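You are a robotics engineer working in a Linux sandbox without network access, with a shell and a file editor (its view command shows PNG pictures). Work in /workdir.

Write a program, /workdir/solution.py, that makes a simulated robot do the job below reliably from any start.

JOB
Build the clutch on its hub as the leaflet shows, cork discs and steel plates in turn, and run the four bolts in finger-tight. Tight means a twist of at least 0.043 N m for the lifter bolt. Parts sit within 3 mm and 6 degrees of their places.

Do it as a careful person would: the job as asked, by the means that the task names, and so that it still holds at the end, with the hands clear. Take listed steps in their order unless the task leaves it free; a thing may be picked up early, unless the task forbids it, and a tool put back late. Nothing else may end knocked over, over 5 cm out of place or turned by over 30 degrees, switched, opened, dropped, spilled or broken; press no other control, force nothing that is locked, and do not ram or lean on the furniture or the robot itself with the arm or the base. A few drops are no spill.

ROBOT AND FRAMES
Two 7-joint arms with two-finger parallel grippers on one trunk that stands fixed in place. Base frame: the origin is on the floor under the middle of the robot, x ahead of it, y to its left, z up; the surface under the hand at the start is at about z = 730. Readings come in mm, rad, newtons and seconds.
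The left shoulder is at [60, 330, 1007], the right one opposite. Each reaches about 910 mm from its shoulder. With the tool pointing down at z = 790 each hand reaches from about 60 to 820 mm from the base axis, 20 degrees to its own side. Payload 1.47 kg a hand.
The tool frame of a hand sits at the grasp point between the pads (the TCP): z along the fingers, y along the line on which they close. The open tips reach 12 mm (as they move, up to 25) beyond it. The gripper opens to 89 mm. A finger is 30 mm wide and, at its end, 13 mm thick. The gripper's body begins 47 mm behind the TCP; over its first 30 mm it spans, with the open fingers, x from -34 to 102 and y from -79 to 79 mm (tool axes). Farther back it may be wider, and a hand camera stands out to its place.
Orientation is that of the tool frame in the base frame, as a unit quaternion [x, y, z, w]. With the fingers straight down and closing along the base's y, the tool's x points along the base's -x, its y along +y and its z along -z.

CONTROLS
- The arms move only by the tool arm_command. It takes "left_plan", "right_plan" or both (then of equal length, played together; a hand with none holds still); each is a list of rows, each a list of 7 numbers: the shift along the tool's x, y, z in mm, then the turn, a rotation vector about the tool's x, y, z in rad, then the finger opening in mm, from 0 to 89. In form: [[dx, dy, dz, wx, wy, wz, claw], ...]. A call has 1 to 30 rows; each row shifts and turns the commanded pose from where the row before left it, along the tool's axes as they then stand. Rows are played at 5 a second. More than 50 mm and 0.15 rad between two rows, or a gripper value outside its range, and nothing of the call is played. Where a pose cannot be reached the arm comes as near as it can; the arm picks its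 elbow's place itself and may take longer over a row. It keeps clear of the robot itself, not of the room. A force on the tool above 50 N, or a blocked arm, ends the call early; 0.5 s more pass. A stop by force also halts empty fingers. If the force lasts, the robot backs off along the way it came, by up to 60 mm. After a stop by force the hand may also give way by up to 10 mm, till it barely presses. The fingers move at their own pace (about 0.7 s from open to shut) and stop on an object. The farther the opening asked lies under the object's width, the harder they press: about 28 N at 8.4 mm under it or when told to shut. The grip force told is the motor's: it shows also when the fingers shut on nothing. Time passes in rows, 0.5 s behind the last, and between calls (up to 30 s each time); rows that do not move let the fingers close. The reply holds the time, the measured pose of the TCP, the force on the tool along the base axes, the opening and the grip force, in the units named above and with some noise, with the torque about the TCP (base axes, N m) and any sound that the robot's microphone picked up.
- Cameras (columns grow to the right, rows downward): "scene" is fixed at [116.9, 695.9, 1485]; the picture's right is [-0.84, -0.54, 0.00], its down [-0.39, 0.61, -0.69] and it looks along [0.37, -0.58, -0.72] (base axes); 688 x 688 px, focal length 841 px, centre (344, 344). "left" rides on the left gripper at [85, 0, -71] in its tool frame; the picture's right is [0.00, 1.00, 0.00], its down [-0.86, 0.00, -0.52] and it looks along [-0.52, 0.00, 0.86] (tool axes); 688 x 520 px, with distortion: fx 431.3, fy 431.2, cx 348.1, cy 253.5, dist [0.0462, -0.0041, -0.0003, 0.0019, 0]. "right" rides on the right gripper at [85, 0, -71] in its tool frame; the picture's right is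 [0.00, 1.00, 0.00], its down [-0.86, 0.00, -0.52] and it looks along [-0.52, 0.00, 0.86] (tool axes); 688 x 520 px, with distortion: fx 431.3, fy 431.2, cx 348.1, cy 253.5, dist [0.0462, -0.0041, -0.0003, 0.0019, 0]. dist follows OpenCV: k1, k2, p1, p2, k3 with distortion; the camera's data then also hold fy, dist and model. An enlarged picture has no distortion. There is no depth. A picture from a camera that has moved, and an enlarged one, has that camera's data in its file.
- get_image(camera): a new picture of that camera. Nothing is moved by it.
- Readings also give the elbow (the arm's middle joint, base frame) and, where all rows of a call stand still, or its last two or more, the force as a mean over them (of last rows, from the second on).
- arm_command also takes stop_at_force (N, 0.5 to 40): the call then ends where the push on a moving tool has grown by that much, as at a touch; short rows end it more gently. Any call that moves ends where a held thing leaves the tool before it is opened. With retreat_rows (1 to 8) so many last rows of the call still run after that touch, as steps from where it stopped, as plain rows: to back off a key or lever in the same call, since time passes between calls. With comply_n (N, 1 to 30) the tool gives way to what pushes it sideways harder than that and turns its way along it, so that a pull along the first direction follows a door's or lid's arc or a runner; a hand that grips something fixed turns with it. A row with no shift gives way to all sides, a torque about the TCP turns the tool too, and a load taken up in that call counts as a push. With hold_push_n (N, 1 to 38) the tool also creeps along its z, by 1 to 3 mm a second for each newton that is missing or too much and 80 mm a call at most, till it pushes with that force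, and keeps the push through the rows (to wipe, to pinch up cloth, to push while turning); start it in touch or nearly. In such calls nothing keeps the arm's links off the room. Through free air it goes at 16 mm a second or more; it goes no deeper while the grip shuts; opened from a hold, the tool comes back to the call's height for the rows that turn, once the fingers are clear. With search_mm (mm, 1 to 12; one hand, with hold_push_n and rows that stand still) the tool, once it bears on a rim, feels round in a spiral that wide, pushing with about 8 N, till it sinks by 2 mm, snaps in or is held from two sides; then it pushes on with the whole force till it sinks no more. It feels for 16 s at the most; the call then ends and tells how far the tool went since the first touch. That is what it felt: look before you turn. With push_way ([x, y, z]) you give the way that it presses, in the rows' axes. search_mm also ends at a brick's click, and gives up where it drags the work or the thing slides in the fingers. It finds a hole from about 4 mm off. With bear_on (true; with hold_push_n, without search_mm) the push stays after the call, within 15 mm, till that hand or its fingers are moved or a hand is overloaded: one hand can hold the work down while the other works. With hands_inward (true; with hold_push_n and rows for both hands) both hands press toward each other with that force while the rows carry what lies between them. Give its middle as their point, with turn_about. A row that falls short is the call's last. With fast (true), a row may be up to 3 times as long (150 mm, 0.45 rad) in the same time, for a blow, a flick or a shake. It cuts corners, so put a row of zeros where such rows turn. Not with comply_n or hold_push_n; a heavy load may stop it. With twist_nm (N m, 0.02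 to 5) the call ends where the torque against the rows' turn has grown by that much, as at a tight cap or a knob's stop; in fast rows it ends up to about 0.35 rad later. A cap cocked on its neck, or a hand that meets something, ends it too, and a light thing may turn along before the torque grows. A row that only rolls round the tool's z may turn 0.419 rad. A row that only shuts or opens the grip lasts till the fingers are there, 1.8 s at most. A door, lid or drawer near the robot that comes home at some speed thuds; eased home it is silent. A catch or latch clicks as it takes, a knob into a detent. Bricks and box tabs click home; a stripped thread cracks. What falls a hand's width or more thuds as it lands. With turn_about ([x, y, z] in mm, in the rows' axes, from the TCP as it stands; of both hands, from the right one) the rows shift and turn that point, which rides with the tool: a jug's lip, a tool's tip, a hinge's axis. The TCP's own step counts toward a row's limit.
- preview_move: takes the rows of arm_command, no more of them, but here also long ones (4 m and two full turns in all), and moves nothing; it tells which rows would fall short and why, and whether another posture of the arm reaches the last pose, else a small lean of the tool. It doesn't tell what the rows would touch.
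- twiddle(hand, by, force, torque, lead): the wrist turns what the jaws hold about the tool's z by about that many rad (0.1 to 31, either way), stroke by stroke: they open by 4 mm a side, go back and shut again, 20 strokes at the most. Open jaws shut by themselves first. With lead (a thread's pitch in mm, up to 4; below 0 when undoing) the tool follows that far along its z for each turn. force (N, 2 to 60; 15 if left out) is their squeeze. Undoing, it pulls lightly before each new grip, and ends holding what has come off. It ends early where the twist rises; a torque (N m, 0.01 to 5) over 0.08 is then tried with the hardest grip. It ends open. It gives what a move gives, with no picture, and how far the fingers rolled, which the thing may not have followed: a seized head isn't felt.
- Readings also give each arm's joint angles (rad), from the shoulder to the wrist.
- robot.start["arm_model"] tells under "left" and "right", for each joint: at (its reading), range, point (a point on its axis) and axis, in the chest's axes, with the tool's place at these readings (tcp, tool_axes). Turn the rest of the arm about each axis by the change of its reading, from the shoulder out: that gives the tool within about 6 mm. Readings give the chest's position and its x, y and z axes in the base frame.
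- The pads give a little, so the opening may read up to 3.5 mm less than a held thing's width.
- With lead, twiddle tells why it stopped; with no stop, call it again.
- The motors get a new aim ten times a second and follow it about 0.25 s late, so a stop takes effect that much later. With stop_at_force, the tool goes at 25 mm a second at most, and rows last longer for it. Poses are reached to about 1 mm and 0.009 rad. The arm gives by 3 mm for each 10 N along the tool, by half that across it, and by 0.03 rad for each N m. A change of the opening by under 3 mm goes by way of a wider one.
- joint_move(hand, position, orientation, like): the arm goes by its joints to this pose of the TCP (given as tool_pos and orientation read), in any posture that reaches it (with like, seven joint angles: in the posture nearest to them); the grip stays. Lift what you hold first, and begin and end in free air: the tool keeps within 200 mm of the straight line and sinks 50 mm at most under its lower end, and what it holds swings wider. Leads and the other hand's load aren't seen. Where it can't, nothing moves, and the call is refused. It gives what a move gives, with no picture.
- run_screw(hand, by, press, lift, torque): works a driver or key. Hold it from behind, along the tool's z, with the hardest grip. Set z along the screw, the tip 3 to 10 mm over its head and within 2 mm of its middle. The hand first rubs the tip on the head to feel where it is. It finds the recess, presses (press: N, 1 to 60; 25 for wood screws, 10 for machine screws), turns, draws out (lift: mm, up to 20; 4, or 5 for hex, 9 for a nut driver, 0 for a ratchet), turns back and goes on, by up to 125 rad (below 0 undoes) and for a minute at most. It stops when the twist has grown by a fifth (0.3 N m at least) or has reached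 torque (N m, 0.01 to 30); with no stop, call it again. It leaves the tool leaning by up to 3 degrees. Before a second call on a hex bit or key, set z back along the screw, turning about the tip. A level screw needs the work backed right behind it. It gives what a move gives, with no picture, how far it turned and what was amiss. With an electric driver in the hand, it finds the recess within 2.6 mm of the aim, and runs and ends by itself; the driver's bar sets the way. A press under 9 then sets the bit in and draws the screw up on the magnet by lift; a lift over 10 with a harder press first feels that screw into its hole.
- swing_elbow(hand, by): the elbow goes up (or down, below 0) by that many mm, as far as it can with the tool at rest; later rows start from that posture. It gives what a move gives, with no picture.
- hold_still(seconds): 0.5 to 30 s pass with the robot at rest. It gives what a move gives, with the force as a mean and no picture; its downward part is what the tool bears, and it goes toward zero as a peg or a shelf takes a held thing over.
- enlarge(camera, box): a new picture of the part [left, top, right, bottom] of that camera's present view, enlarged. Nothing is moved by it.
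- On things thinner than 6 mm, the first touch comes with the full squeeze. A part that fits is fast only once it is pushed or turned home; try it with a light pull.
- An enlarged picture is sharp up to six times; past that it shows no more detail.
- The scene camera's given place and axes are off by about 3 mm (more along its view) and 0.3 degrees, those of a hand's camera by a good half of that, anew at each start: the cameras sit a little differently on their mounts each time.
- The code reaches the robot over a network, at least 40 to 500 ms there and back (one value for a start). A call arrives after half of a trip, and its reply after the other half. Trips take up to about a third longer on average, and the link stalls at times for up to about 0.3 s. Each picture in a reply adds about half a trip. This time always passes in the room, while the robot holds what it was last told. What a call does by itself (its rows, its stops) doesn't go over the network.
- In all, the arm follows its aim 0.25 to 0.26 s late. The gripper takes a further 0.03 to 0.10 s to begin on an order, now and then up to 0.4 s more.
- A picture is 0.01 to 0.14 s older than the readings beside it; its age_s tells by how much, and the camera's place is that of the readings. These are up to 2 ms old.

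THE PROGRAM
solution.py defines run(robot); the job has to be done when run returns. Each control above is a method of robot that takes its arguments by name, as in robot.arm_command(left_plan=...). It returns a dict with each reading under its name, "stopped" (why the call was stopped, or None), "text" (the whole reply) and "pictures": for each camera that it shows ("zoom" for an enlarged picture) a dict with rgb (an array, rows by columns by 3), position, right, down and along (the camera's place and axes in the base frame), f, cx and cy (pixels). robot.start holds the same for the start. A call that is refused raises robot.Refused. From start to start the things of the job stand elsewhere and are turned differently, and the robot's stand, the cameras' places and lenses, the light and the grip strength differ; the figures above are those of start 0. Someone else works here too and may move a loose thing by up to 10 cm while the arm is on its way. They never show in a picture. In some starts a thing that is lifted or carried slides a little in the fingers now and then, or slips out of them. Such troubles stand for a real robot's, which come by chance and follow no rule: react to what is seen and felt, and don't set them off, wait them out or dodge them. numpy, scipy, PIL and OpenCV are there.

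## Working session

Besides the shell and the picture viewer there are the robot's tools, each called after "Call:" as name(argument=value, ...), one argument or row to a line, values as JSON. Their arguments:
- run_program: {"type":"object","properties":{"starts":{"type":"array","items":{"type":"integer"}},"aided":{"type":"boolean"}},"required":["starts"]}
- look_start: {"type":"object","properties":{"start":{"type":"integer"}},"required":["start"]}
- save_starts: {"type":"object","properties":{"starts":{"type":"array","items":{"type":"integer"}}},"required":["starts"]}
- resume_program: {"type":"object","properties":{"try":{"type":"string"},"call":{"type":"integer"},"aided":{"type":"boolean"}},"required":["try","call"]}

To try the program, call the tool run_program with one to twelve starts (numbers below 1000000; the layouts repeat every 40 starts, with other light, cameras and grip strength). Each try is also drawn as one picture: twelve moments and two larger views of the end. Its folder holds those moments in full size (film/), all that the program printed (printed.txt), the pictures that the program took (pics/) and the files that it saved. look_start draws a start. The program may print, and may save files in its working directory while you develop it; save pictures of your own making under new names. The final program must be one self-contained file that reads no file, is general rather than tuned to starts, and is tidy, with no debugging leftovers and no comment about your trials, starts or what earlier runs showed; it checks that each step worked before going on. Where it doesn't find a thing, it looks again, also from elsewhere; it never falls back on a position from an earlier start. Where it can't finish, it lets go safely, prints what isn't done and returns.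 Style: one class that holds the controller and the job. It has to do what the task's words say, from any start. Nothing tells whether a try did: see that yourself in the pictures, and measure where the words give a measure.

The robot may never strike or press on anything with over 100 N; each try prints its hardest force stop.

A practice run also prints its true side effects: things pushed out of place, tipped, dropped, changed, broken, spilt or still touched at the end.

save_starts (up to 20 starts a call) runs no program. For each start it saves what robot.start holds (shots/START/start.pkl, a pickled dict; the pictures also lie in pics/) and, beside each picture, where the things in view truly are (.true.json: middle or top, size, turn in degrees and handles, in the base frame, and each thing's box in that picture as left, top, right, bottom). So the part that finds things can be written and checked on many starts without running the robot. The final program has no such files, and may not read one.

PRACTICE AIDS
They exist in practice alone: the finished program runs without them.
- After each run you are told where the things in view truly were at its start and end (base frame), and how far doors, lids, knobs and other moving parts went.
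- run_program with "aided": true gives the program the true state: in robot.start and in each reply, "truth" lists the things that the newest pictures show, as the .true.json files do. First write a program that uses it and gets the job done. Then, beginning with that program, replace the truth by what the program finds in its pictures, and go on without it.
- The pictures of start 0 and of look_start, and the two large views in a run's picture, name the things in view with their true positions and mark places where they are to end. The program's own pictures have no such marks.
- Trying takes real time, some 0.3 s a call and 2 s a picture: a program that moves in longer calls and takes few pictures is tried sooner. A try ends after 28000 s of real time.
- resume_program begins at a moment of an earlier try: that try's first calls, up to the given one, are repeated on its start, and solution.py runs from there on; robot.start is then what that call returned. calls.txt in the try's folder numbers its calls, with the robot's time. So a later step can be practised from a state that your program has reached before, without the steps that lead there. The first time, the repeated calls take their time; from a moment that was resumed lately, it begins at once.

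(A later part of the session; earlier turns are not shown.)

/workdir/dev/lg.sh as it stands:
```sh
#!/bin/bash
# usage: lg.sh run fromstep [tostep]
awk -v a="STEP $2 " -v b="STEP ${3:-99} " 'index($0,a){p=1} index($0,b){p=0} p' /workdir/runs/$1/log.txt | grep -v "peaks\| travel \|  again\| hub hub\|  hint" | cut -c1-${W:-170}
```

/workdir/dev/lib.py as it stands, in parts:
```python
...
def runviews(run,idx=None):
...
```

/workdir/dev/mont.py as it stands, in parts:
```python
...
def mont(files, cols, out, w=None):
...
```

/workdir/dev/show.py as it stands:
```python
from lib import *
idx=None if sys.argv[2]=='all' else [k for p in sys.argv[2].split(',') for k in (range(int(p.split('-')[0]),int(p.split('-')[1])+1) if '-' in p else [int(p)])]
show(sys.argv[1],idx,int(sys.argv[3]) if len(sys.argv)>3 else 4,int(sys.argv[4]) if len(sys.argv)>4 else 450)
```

```bash
cd /workdir; echo == 114; W=210 dev/lg.sh 068_start114 6 | grep -v "inspect\|rake from" | sed 's/arm_command STOP stopped in//' | head -70
```

```text
== 114
[322/163] STEP 6 cork 428.5 cpu 62 wall 586 {'joint_move': 67.0, 'arm_command': 114.8, 'enlarge': 209.7, 'hold_still': 36.5}
[322/163] STUCK spring [458.59 -56.11 738.43] tilt 0.5 yaw -75.0 sc 0.87 0 rel [ 28.74 -31.26  11.43]
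[327/167] SHOVE right spring [459.11 -56.57 738.77] tilt 0.5 yaw -75.0 sc 0.87 rel [ 29.15 -31.71  11.77] way [0.87 0.5  0.  ] 46.0 slope 32 bite 8 cost 4.5 blockers []
[331/167]   landed [-0.  0.  0.] [0.0, -0.3, -0.2]
[332/167]   in [-0.  0.  0.] [0.2, -0.2, -0.2]
[333/167]   shoved [39.84 23.    0.  ] [-0.1, 0.1, 0.4]
[341/170] GONE spring [494.62 -36.07 738.77] tilt 0.5 yaw -75.0 sc 0.87
[356/183] NEW spring [496.73 -40.66 738.09] tilt 90.0 yaw -91.0 sc 0.79
[356/183] STUCK spring [400.89 -57.28 739.11] tilt 1.8 yaw 150.0 sc 0.83 0 rel [-29.32 -32.46  12.1 ]
[362/188] SHOVE left spring [401.18 -57.38 739.45] tilt 1.5 yaw 150.0 sc 0.83 rel [-28.92 -32.64  12.45] way [ 0.64 -0.77  0.  ] 54.0 slope 38 bite 8 cost 4.5 blockers []
[367/188]   landed [ 0.  0. -0.] [0.2, 0.2, 0.7]
[368/188]   in [ 0. -0.  0.] [0.3, 0.9, 0.2]
[369/188]   shoved [ 34.71 -41.37   0.  ] [-0.3, -0.2, -0.2]
```

```bash
cd /workdir; awk -F'[][/]' '$2>=369' runs/068_start114/log.txt | grep -v "peaks\|  again\| hub hub" | cut -c1-170 | head -40;  grep -n "LOST\|thud\|left the\|STEP\|PARKED\|DRAG\|MISFIT\|grip " runs/068_start114/log.txt | cut -c1-170 | head -40; grep LOOSE runs/068_start114/log.txt | cut -c1-100
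```

```text
[369/188]   shoved [ 34.71 -41.37   0.  ] [-0.3, -0.2, -0.2]
[372/188] travel left 1 [ 550.  470. 1250.] [-21. -21.  -0. 111.  20.  49. -29.]
[374/188] travel right 1 [381.   -95.03 904.41] [ 41. -18.   0. 152. -28.  32.  62.]
[376/188] inspect right [432.45 -95.11 750.45] 250.0 (90, 75, 62)
[381/193] travel right 0 [378.43 -24.85 941.96] [ 50. -12.   0. 140. -26.  41.  68.]
[382/193] inspect right [429.88 -24.93 738.  ] 300 (90, 75, 62)
[388/199] travel right 0 [ 365.37 -109.14 1023.96] [ 37. -25.   9. 135. -19.  65.  83.]
[389/199] inspect right [ 409.88 -134.93  730.  ] 390.0 (90, 75)
[394/204] travel right 0 [ 590.37 -109.14 1023.96] [ 29.  10.  -0. 100. -22.  60.  69.]
[395/204] inspect right [ 634.88 -134.93  730.  ] 390.0 (90, 75)
[404/213] travel right 0 [ 609.23 -325.34 1023.96] [  8.   7.  -0. 103. -23.  63.  77.]
[405/213] inspect right [ 634.88 -369.93  730.  ] 390.0 (90, 75)
[408/216] travel right 0 [ 365.37 -344.14 1023.96] [  2. -52.   3. 154. -11.  59.  38.]
[409/216] inspect right [ 409.88 -369.93  730.  ] 390.0 (90, 75)
[410/217] travel right 0 [ 550. -320. 1250.] [  2. -26.   0. 116.  -2.  45.   2.]
[411/217] travel left 0 [ 385.3   147.09 1020.66] [ 23. -35.   0. 145.  17.  53. -46.]
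[412/217] inspect left [409.88 100.07 730.  ] 390.0 (90, 75)
[417/222] travel left 0 [ 590.08  128.5  1020.66] [ 20.   2.   0. 113.   6.  43. -14.]
[418/222] inspect left [634.88 100.07 730.  ] 390.0 (90, 75)
[426/230] travel left 0 [ 581.87  337.29 1020.66] [ -1.  -7.  -0. 123.   1.  41.  -1.]
[427/230] inspect left [634.88 335.07 730.  ] 390.0 (90, 75)
[428/231] travel left 0 [ 362.86  310.49 1020.66] [ 14. -50.   0. 154. -17.  61.  50.]
[429/231] inspect left [409.88 335.07 730.  ] 390.0 (90, 75)
[430/232] travel left 0 [ 550.  470. 1250.] [-21. -21.  -0. 111.  20.  49. -29.]
[431/232] travel right 0 [ 446.27 -222.69  939.24] [  5. -13.  -0. 137.  27.  56.  -6.]
[432/232] inspect right [ 409.88 -134.93  730.  ] 320 (58, 70)
[437/237] travel right 0 [ 590.37 -231.74  933.6 ] [  7.   4.  -0. 126.  33.  32.  17.]
[438/237] inspect right [ 634.88 -134.93  730.  ] 320 (58, 70)
[444/243] travel right 0 [ 679.54 -306.33  946.25] [  6.  35.  -0.  71. -11.  79. -23.]
[445/243] inspect right [ 634.88 -369.93  730.  ] 320 (58, 70)
[448/246] travel right 0 [ 484.93 -369.85  947.19] [ -5.   1.   0. 118.  -1.  71.  -5.]
[449/246] inspect right [ 409.88 -369.93  730.  ] 320 (58, 70)
[450/247] travel right 0 [ 550. -320. 1250.] [  2. -26.   0. 116.  -2.  45.   2.]
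[451/247] travel left 0 [449.01 212.43 923.27] [  1.  -8.  -0. 137.  40.  59. -46.]
[452/247] inspect left [409.88 100.07 730.  ] 320 (58, 70)
[456/251] travel left 0 [581.87 218.89 915.96] [  6.   4.  -0. 130.  59.  31. -36.]
[457/251] inspect left [634.88 100.07 730.  ] 320 (58, 70)
[464/258] travel left 0 [581.87 453.89 915.96] [-26.  12.  -0. 117.  49.  53. -51.]
[465/258] inspect left [634.88 335.07 730.  ] 320 (58, 70)
[467/260]   hint cork [626. 286.] proof 0.07 steel [626.59 281.93 738.05] tilt 6.2 yaw -0.1 sc 0.14
138:[88/68] STEP 0 cork 77.7 cpu 28 wall 210 {'joint_move': 24.9, 'arm_command': 1.0, 'enlarge': 89.0}
146:[94/72] grip left cork cost 0.5 room 4.5 final at [414.88  75.86 739.  ] tilt 6 below 4.5 width 19.7 clash -3.0 z [ 0.06 -0.08 -1.  ]
152:[103/74] arm_command STOP stopped in row 6 (left hand): the held thing left the tool
153:[103/74] SOUND thud, thud
174:[122/86] grip left cork cost 0.0 room 36.3 final at [616.97 269.98 746.65] tilt 1 below 4.5 width 19.7 clash -6.0 z [-0.    0.01 -1.  ]
190:[141/92] STEP 1 steel 151.5 cpu 35 wall 291 {'joint_move': 32.6, 'arm_command': 22.0, 'enlarge': 119.0, 'hold_still': 7.4}
198:[147/96] grip right steel cost 0.0 room 12.0 final at [ 662.28 -237.76  742.74] tilt 8 below 4.0 width 13.8 clash -0.6 z [-0.1  -0.1  -0.99]
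212:[164/101] STEP 2 cork 187.7 cpu 38 wall 329 {'joint_move': 36.4, 'arm_command': 33.5, 'enlarge': 129.9, 'hold_still': 12.3}
221:[170/105] grip left cork cost 1.3 room 28.8 final at [435.47 281.35 747.08] tilt 8 below 4.5 width 19.7 clash -3.1 z [ 0.14  0.04 -0.99]
237:[190/111] STEP 3 steel 228.7 cpu 42 wall 372 {'joint_move': 41.8, 'arm_command': 46.8, 'enlarge': 143.7, 'hold_still': 17.3}
243:[194/113] grip right steel cost 3.8 room 2.3 final at [ 458.9  -430.01  743.5 ] tilt 6 below 4.0 width 13.8 clash -1.0 z [ 0.1  -0.   -0.99]
250:[201/115] grip right steel cost 4.0 room 15.5 final at [ 466.96 -420.83  743.7 ] tilt 6 below 6.0 width 11.0 clash -0.5 z [-0.12 -0.45 -0.88]
264:[218/120] STEP 4 cork 278.1 cpu 47 wall 420 {'joint_move': 48.3, 'arm_command': 63.4, 'enlarge': 155.4, 'hold_still': 21.8}
270:[222/122] grip left cork cost 0.2 room 28.4 final at [443.24 421.27 742.74] tilt 8 below 4.5 width 19.7 clash -1.8 z [ 0.09 -0.1  -0.99]
280:[233/125] arm_command STOP stopped in row 23 (left hand): the held thing left the tool
281:[233/125] LOST cork [413.81  50.57 847.01] rel [-16.07  75.5  109.01]
297:[247/134] grip left cork cost 0.0 room 22.7 final at [450.33 140.2  746.01] tilt 8 below 4.5 width 19.7 clash -2.5 z [ 0.08  0.1  -0.99]
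315:[269/141] STEP 5 steel 357.0 cpu 54 wall 499 {'joint_move': 57.8, 'arm_command': 85.3, 'enlarge': 180.6, 'hold_still': 31.0}
324:[276/146] grip right gold cost 0.7 room 5.7 final at [ 458.96 -212.6   752.97] tilt 1 below 4.0 width 23.7 clash -13.4 z [ 0.33 -0.36 -0.87]
333:[286/149] PARKED gold [ 595.3  -192.26  741.61] tilt 0.0 yaw -15.2 sc 0.00 z [ 0.43 -0.25 -0.87] True
340:[294/153] grip right steel cost 0.0 room 11.5 final at [ 444.2  -139.62  742.73] tilt 3 below 4.0 width 13.8 clash -1.5 z [-0.01  0.05 -1.  ]
349:[304/158] grip right steel cost 0.0 room 27.2 final at [ 437.39 -222.16  749.99] tilt 12 below 4.0 width 13.8 clash -5.5 z [-0.   -0.21 -0.98]
363:[322/163] STEP 6 cork 428.5 cpu 62 wall 586 {'joint_move': 67.0, 'arm_command': 114.8, 'enlarge': 209.7, 'hold_still': 36.5}
[88/68] LOOSE [346.03 -64.12 740.23] bolt [346.   -64.04 730.03] tilt 0.5 yaw 10.8 sc 0.60
[88/68] LOOSE [676.63 -25.05 746.97] bolt [676.59 -24.92 736.77] tilt 0.7 yaw -4.1 sc 0.62
[88/68] LOOSE [704.72  79.13 739.47] bolt [694.84  80.7  741.45] tilt 101.2 yaw -127.4 sc 0.75
[88/68] LOOSE [580.37 105.79 738.14] bolt [579.92  96.17 734.79] tilt 70.8 yaw 52.6 sc 0.76
[88/68] LOOSE [381.95  43.41 736.9 ] cork [382.04  43.29 735.41] tilt 5.7 yaw -15.4 sc 0.73
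[88/68] LOOSE [590.5  232.99 746.74] cork [590.49 233.   745.24] tilt 0.7 yaw -5.3 sc 0.73
[88/68] LOOSE [390.64 286.67 742.08] cork [390.85 286.73 740.6 ] tilt 8.1 yaw -4.8 sc 0.70
[88/68] LOOSE [402.07 400.21 741.57] cork [402.22 400.05 740.08] tilt 8.3 yaw -2.2 sc 0.73
[88/68] LOOSE [ 429.95 -238.39  749.78] gold [ 429.93 -238.18  743.58] tilt 1.9 yaw -34.1 sc 0.78
[88/68] LOOSE [660.77 -76.5  743.03] spring [660.68 -76.49 732.03] tilt 0.5 yaw 135.0 sc 0.75
[88/68] LOOSE [458.62 -56.19 749.43] spring [458.59 -56.11 738.43] tilt 0.5 yaw -75.0 sc 0.87
[88/68] LOOSE [495.86  95.45 741.38] spring [495.79  95.41 730.38] tilt 0.4 yaw -120.0 sc 0.67
[88/68] LOOSE [400.56 -57.39 750.1 ] spring [400.89 -57.28 739.11] tilt 1.8 yaw 150.0 sc 0.83
[88/68] LOOSE [ 644.3  -355.96  741.96] star [ 644.31 -355.38  738.15] tilt 8.7 yaw 21.1 sc 0.84
[88/68] LOOSE [ 431.53 -179.03  744.08] steel [ 431.53 -179.    743.08] tilt 1.8 yaw 10.5 sc 0.90
[88/68] LOOSE [ 629.66 -207.23  742.16] steel [ 629.57 -207.33  741.17] tilt 8.0 yaw -14.6 sc 0.86
[88/68] LOOSE [ 426.73 -401.13  739.82] steel [ 426.83 -401.14  738.83] tilt 5.9 yaw -11.1 sc 0.62
```

```bash
cd /workdir/dev; timeout 100 python3 show.py 068_start227 85,88,94,113,126,187 3 560
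```

```text
(no output)
```

View /workdir/view/a.png

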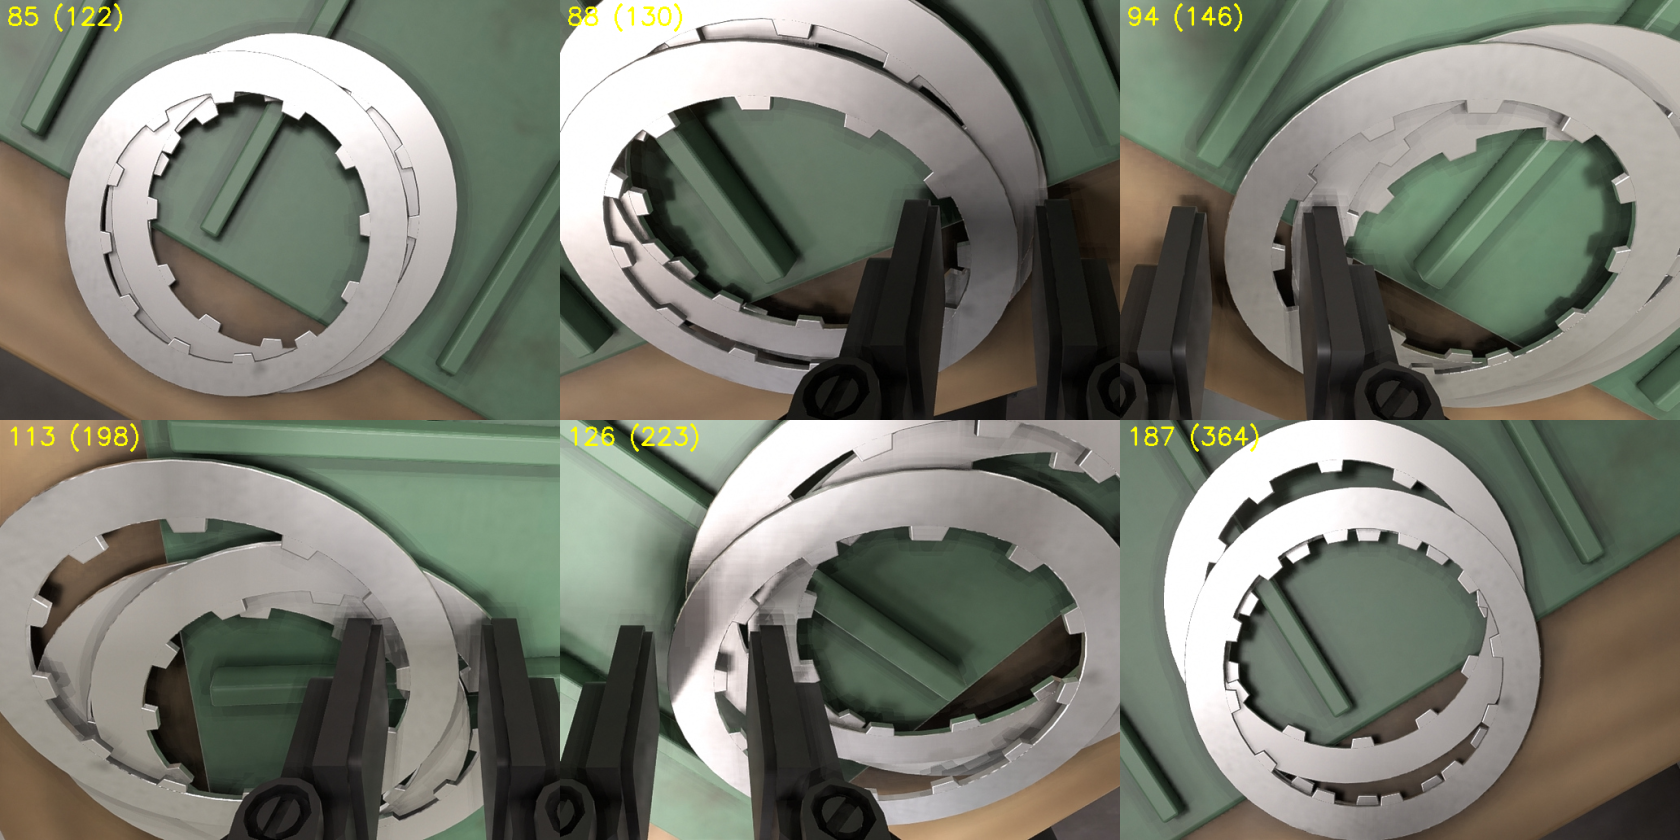

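```bash
cd /workdir; sed -n 146,160p runs/068_start114/log.txt | cut -c1-190; sed -n 98,105p runs/068_start114/calls.txt; cd dev; timeout 100 python3 -u - <<'EOF'
from fake import *
A=runviews('068_start114',[71,73,74,75]); B=runviews('068_start138',[372,374,412,422,435,])
C=runviews('068_start129',[338,341,345])
mont([v.rgb[...,::-1] for v in A+B+C],4,'/workdir/view/a.png',460)
EOF
```

```text
[94/72] grip left cork cost 0.5 room 4.5 final at [414.88  75.86 739.  ] tilt 6 below 4.5 width 19.7 clash -3.0 z [ 0.06 -0.08 -1.  ]
[95/72] travel left 0 [412.64  78.57 774.73] [ 35.  12.   0. 141.   4.  22. -14.]
[97/73]   again cork [382.82  42.13 737.46] tilt 5.9 yaw -15.3 sc 0.70 moved [ 1.42 -0.5  -0.45]
[99/74]   again cork [382.74  41.79 736.63] tilt 6.0 yaw -15.1 sc 0.73 moved [-0.08 -0.34 -0.84]
[99/74]   close in [-0.19 -0.04  0.01] depth 4.5 of 4.5 aside 0.2 push 0.0
[100/74]   shut 19.5 28.1 [-0.6, 0.2, -0.7]
[103/74] arm_command STOP stopped in row 6 (left hand): the held thing left the tool
[103/74] SOUND thud, thud
[104/74] WEIGHT cork [-0.05, -0.1, -0.11]
[106/74] travel left 0 [358.05  88.93 888.78] [ 38. -21.  -0. 159.  22.  23. -41.]
[108/74] inspect left [382.64  41.91 738.12] 250.0 (90, 75, 62)
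[110/76]   again cork [383.54  41.02 736.67] tilt 5.9 yaw -14.4 sc 0.00 moved [ 0.8  -0.77  0.04]
[110/76] GONE cork [382.74  41.79 736.63] tilt 6.0 yaw -15.1 sc 0.73
[111/77]   again bolt [344.24 -65.04 730.73] tilt 0.9 yaw 10.8 sc 0.61 moved [-1.76 -1.    0.7 ]
[112/78]   again spring [494.8   96.23 730.08] tilt 0.8 yaw -119.8 sc 0.75 moved [ 0.02 -0.45  0.59]
98 90.8 s arm_command
99 91.0 s enlarge
100 92.8 s arm_command
101 94.2 s arm_command
102 96.3 s arm_command
103 97.9 s arm_command
104 106.5 s hold_still
105 107.8 s arm_commandTraceback (most recent call last):
  File "<stdin>", line 4, in <module>
TypeError: unsupported operand type(s) for +: 'dict' and 'dict'
```

View /workdir/view/a.png

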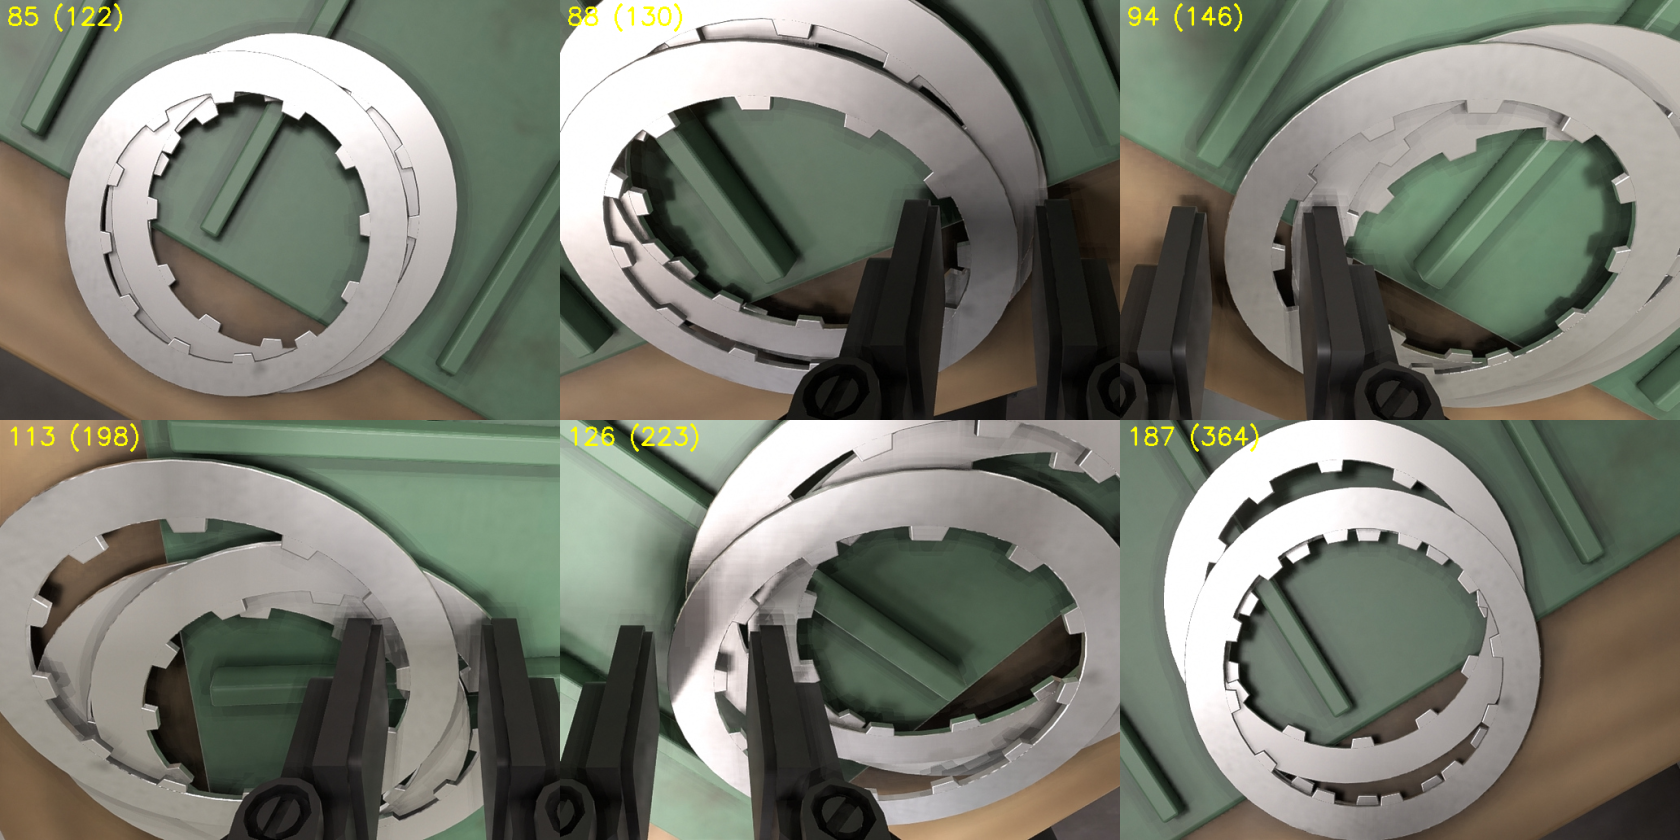

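```bash
cd /workdir; wc -l src/*; cat src/a_base.py src/b_shapes.py
```

```text
   114 src/a_base.py
   130 src/b_shapes.py
   294 src/c_fit.py
   117 src/d_hand.py
   234 src/e_room.py
   183 src/f_hint.py
   140 src/m_core.py
   184 src/n_travel.py
   159 src/o_find.py
   303 src/p_handle.py
   408 src/q_job.py
  2266 total
"""Builds a multi-plate clutch on its hub with two arms and their hand cameras.

Lengths are in mm, angles in radians unless a name or a docstring says degrees.
A pose is a pair (position, rotation matrix).
"""
from bisect import bisect
from functools import partial
from itertools import chain, islice, product
from operator import attrgetter, itemgetter
from types import SimpleNamespace as Record

import cv2
import numpy as np
from scipy.spatial.distance import cdist
from scipy.spatial.transform import Rotation

HANDS = ("left", "right")
RINGS, ROUND, SLIM = ("cork", "steel"), ("cork", "steel", "gold"), ("spring", "bolt")
UP = np.array([0.0, 0.0, 1.0])
FINGERS_DOWN = np.diag([-1.0, 1.0, -1.0])
TABLE = 730.0
BOARD_TOP, RIB_TOP = TABLE + 6, TABLE + 13
CRUISE = TABLE + 115
HOVER = 15.0
RELEASE = 5.5
ROLL = 23.0
FINGER_TIGHT = 0.1
OVERVIEW, CLOSE_VIEW = 390.0, 250.0
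LIKELY = 0.4
DRAW_BACK = 45.0
SLOPES = (90, 60, 45, 38, 32, 27, 23)
WORK_AREA = np.array([(-140.0, -465.0), (420.0, 520.0)])


# ---------------------------------------------------------------- geometry

def without(things, *left_out):
    return [thing for thing in things if all(thing is not other for other in left_out)]


def other_than(hand):
    return HANDS[1 - HANDS.index(hand)]


def unit(v):
    v = np.asarray(v, float)
    return v / np.maximum(norm(v), 1e-9)[..., None]


def norm(v):
    return np.sqrt(np.einsum("...i,...i->...", v, v))


def turn(vector):
    """Rotation matrix of a rotation vector."""
    return cv2.Rodrigues(np.array(vector, float))[0]


def turn_of(matrix):
    return cv2.Rodrigues(matrix)[0].ravel()


def about_x(degrees):
    return turn([np.radians(degrees), 0, 0])


def about_y(degrees):
    return turn([0, np.radians(degrees), 0])


def about_z(degrees):
    return turn([0, 0, np.radians(degrees)])


def swing(start, end):
    """The shortest rotation that takes one direction to another."""
    axis = np.cross(unit(start), unit(end))
    if norm(axis) < 1e-9:
        axis = np.cross(unit(start), [0.6, 0.8, 0.0]) * 1e-8
    return turn(unit(axis * 1e6) * np.arctan2(norm(axis), unit(start) @ unit(end)))


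def degrees_between(a, b):
    return np.degrees(np.arccos(np.clip(unit(a) @ unit(b), -1, 1)))


def wrap(value, period=360.0):
    return (value + period / 2) % period - period / 2


def heading(v):
    """Degrees from the x axis to a vector, seen from above."""
    return np.degrees(np.arctan2(v[1], v[0]))


def spoke(degrees):
    a = np.radians(degrees)
    return np.stack([np.cos(a), np.sin(a), 0 * a], -1)


def to_world(pose, points):
    return np.asarray(points, float) @ pose[1].T + pose[0]


def to_local(pose, points):
    return (np.asarray(points, float) - pose[0]) @ pose[1]


def compose(outer, inner):
    return to_world(outer, inner[0]), outer[1] @ inner[1]


def inverse(pose):
    return -pose[1].T @ pose[0], pose[1].T


# ------------------------------------------------------------------ shapes
# A shape has its origin under its middle and z along its axis. It is a set of
# edge points (place, tangent, normal of the wall, +1 for an upper edge or -1
# for a lower one, 1 if the edge looks the same at any turn about z) and a set
# of tubes (x, y, inner radius, outer radius, bottom, top) that hide edges.

def arc(radius, degrees, centre=(0, 0), hole=False):
    """Points of a circle at the given angles, with the normals of its wall."""
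    way = spoke(np.asarray(degrees, float).ravel())
    return way * radius + [*centre, 0], -way if hole else way


def circle(radius, count, centre=(0, 0), hole=False):
    return arc(radius, (np.arange(count) + 0.5) * 360 / count, centre, hole)


def repeated(points, normals, count, first=0.0):
    turns = [about_z(first + 360 / count * k) for k in range(count)]
    flat = [np.c_[np.array(a, float), np.zeros(len(a))] for a in (points, normals)]
    return tuple(np.vstack([a @ t.T for t in turns]) for a in flat)


def edge(contour, z, side=1, is_round=False):
    points, normals = contour
    tags = np.tile([side, is_round], (len(points), 1))
    return np.c_[points + z * UP, np.cross(UP, normals), normals, tags]


def wall(contour, bottom, top, is_round=False):
    return np.vstack([edge(contour, top, 1, is_round), edge(contour, bottom, -1, is_round)])


def shape(edges, tubes, period, flanks=()):
    tubes = np.array(tubes, float)
    return Record(edges=np.vstack(edges), tubes=tubes, period=period, flanks=flanks,
                  radius=(norm(tubes[:, :2]) + tubes[:, 3]).max(), height=tubes[:, 5].max())


def twelfths(*offsets):
    return np.add.outer(np.arange(12) * 30.0, offsets)


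def teeth(root, tip, width):
    """Tips and flanks of twelve square teeth."""
    way, half, middle = np.sign(tip - root), width / 2, (root + tip) / 2
    return repeated([(tip, -half / 2), (tip, half / 2), (middle, -half), (middle, half)],
                    [(way, 0), (way, 0), (0, -1), (0, 1)], 12)


def star_rim():
    half = np.array([(20.4, 5), (22.2, 9), (23.2, 14.3), (22.5, 18.7)])
    slant = spoke(np.array([-25.0, -21, 0, 22]))[:, :2]
    return repeated([(19, 0), *half, (21.1, 21.1), *half[:, ::-1]],
                    [(1, 0), *slant, (0.707, 0.707), *slant[:, ::-1]], 4)


def hub_shape():
    sides = ([(58.6, y) for y in range(-60, 61, 15)], [(x, 68.4) for x in range(-48, 49, 16)])
    edges = [wall(circle(51.8, 60), FLANGE_TOP - 4, FLANGE_TOP, True),
             edge(circle(36.1, 48), DRUM_TOP, 1, True),
             edge(circle(34.2, 48, hole=True), DRUM_TOP, 1, True),
             edge(repeated(sides[0], [(1, 0)] * len(sides[0]), 2), 0),
             edge(repeated(sides[1], [(0, 1)] * len(sides[1]), 2), 0)]
    edges += [edge(circle(3.15, 12, p, hole=True), POST_TOP) for p in POSTS]
    posts = [(*p, 0, 5, 30, POST_TOP) for p in POSTS]
    tubes = [(0, 0, 0, 51.8, FLANGE_TOP - 4, FLANGE_TOP), (0, 0, 34.2, 36.1, FLANGE_TOP, DRUM_TOP),
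             (0, 0, 34.2, 39, FLANGE_TOP, DRUM_TOP - 6), (0, 0, 0, COLUMN, 0, FLANGE_TOP),
             *[(*screw, 0, 7.5, 0, 5.5) for screw in SCREWS]]
    return shape(edges, tubes + posts, 180, [(*p, 5, DRUM_TOP + 2, POST_TOP - 2) for p in POSTS])


def bolt_shape():
    corners = [[*(5.77 * spoke(angle) + z * UP), *UP, *spoke(angle + slant), 0, 0]
               for angle in np.arange(30.0, 360, 60) for z, slant in ((15.5, -25), (16.7, 25), (17.9, -25), (19.1, 25))]
    edges = [edge(circle(4.45, 16), 21, 1, True), wall(circle(7, 28), 13, 14.15, True),
             edge(circle(2.8, 14), 0.9, -1, True), corners,
             edge(repeated([(5, -1.73), (5, 0), (5, 1.73)], [(1, 0)] * 3, 6), 20.4)]
    return shape(edges, [(0, 0, 0, 3, 0, 13), (0, 0, 0, 7, 13, 14.15), (0, 0, 0, 5.2, 14.15, 20.4)], 60,
                 [(0, 0, 2.8, 1, 12)])


def coil(turns=5.5, end=0.9, rise=2.05, radius=6.8, low=1.08):
    """The middle of a spring's wire; the coils at its ends lie closer."""
    along = np.linspace(0, turns, int(turns * 64))
    heights = np.interp(along, [0, end, turns - end, turns], [low, low + rise, 22 - low - rise, 22 - low])
    return radius * spoke(360 * along) + heights[:, None] * UP


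COIL, WIRE = coil(), 1.06
POST = 14.85
POSTS = [(POST, POST), (-POST, -POST), (-POST, POST), (POST, -POST)]
SCREWS = list(product((-48, 48), (-58, 58)))
COLUMN, FLANGE, CORK_TEETH = 25.0, 51.8, 57.0
FLANGE_TOP, DRUM_TOP, POST_TOP = 26.0, 51.8, 71.6
BASE_SIZE, BASE_TOP, BOLT_SEAT, SHANK = np.array([58.6, 68.4]), TABLE + 8, 61.7, 6.0
STEPS = [*[(RINGS[k % 2], (0, 0, FLANGE_TOP - 0.2 + 2.22 * k)) for k in range(7)], ("gold", (0, 0, 41.8)),
         *[("spring", (*post, 46.0)) for post in POSTS], ("star", (0, 0, 68.2)), *[("bolt", (*post, 68.0)) for post in POSTS]]
LAST_CORK = 6
STEEL_WEIGHT = 0.42
NAMES = {"cork": "cork disc", "steel": "steel plate", "gold": "pressure plate", "spring": "spring",
         "star": "star plate", "bolt": "bolt"}
SHAPES = {
    "hub": hub_shape(),
    "posts": shape([edge(circle(3.15, 24, p, hole=True), POST_TOP) for p in POSTS],
                   [(*p, 0, 5, 30, POST_TOP) for p in POSTS], 90),
    "cork": shape([edge(arc(50.7, twelfths(3.5, 11, 19, 26.5)), 3, 1, True),
                   edge(circle(40.7, 48, hole=True), 3, 1, True),
                   edge(circle(40.05, 48, hole=True), 2.1, 1, True),
                   edge(circle(40.05, 48, hole=True), 0.7, -1, True),
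                   edge(teeth(52, 57, 11.2), 2.3)],
                  [(0, 0, 40.1, 51, 0, 3)], 30),
    "steel": shape([wall(circle(51.1, 72), 0, 2, True),
                    wall(arc(40.2, twelfths(8, 15, 22), hole=True), 0, 2, True),
                    edge(teeth(40.2, 37.3, 6.2), 2)],
                   [(0, 0, 40.2, 51.1, 0, 2)], 30),
    "gold": shape([edge(circle(51.5, 60), 13.4, 1, True), edge(circle(52.9, 60), 12, 1, True),
                   edge(circle(52.9, 60), 1, -1, True),
                   edge(circle(29.7, 40, hole=True), 12.6, 1, True),
                   edge(circle(11.3, 20, hole=True), 3.4, 1, True),
                   *[edge(circle(5.5, 12, p, hole=True), 3.4) for p in POSTS]],
                  [(0, 0, 29.3, 53, 0, 12.4), (0, 0, 11.3, 30, 0, 3.4)], 90),
    "star": shape([wall(star_rim(), 0.4, 4.7),
                   edge(circle(10.45, 28), 7.5, 1, True), edge(circle(7, 20), 7.5, 1, True),
                   *[edge(circle(5.5, 12, p, hole=True), 5) for p in POSTS]],
                  [(0, 0, 5, 13, 0, 7.7), *[(*p, 5.5, 8.5, 0, 5) for p in POSTS]], 90),
    "spring": shape([wall(circle(6.85, 24), 1.8, 20.2, True)], [(0, 0, 5.7, 8, 0, 22)], 360),
    "bolt": bolt_shape(),
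}
```

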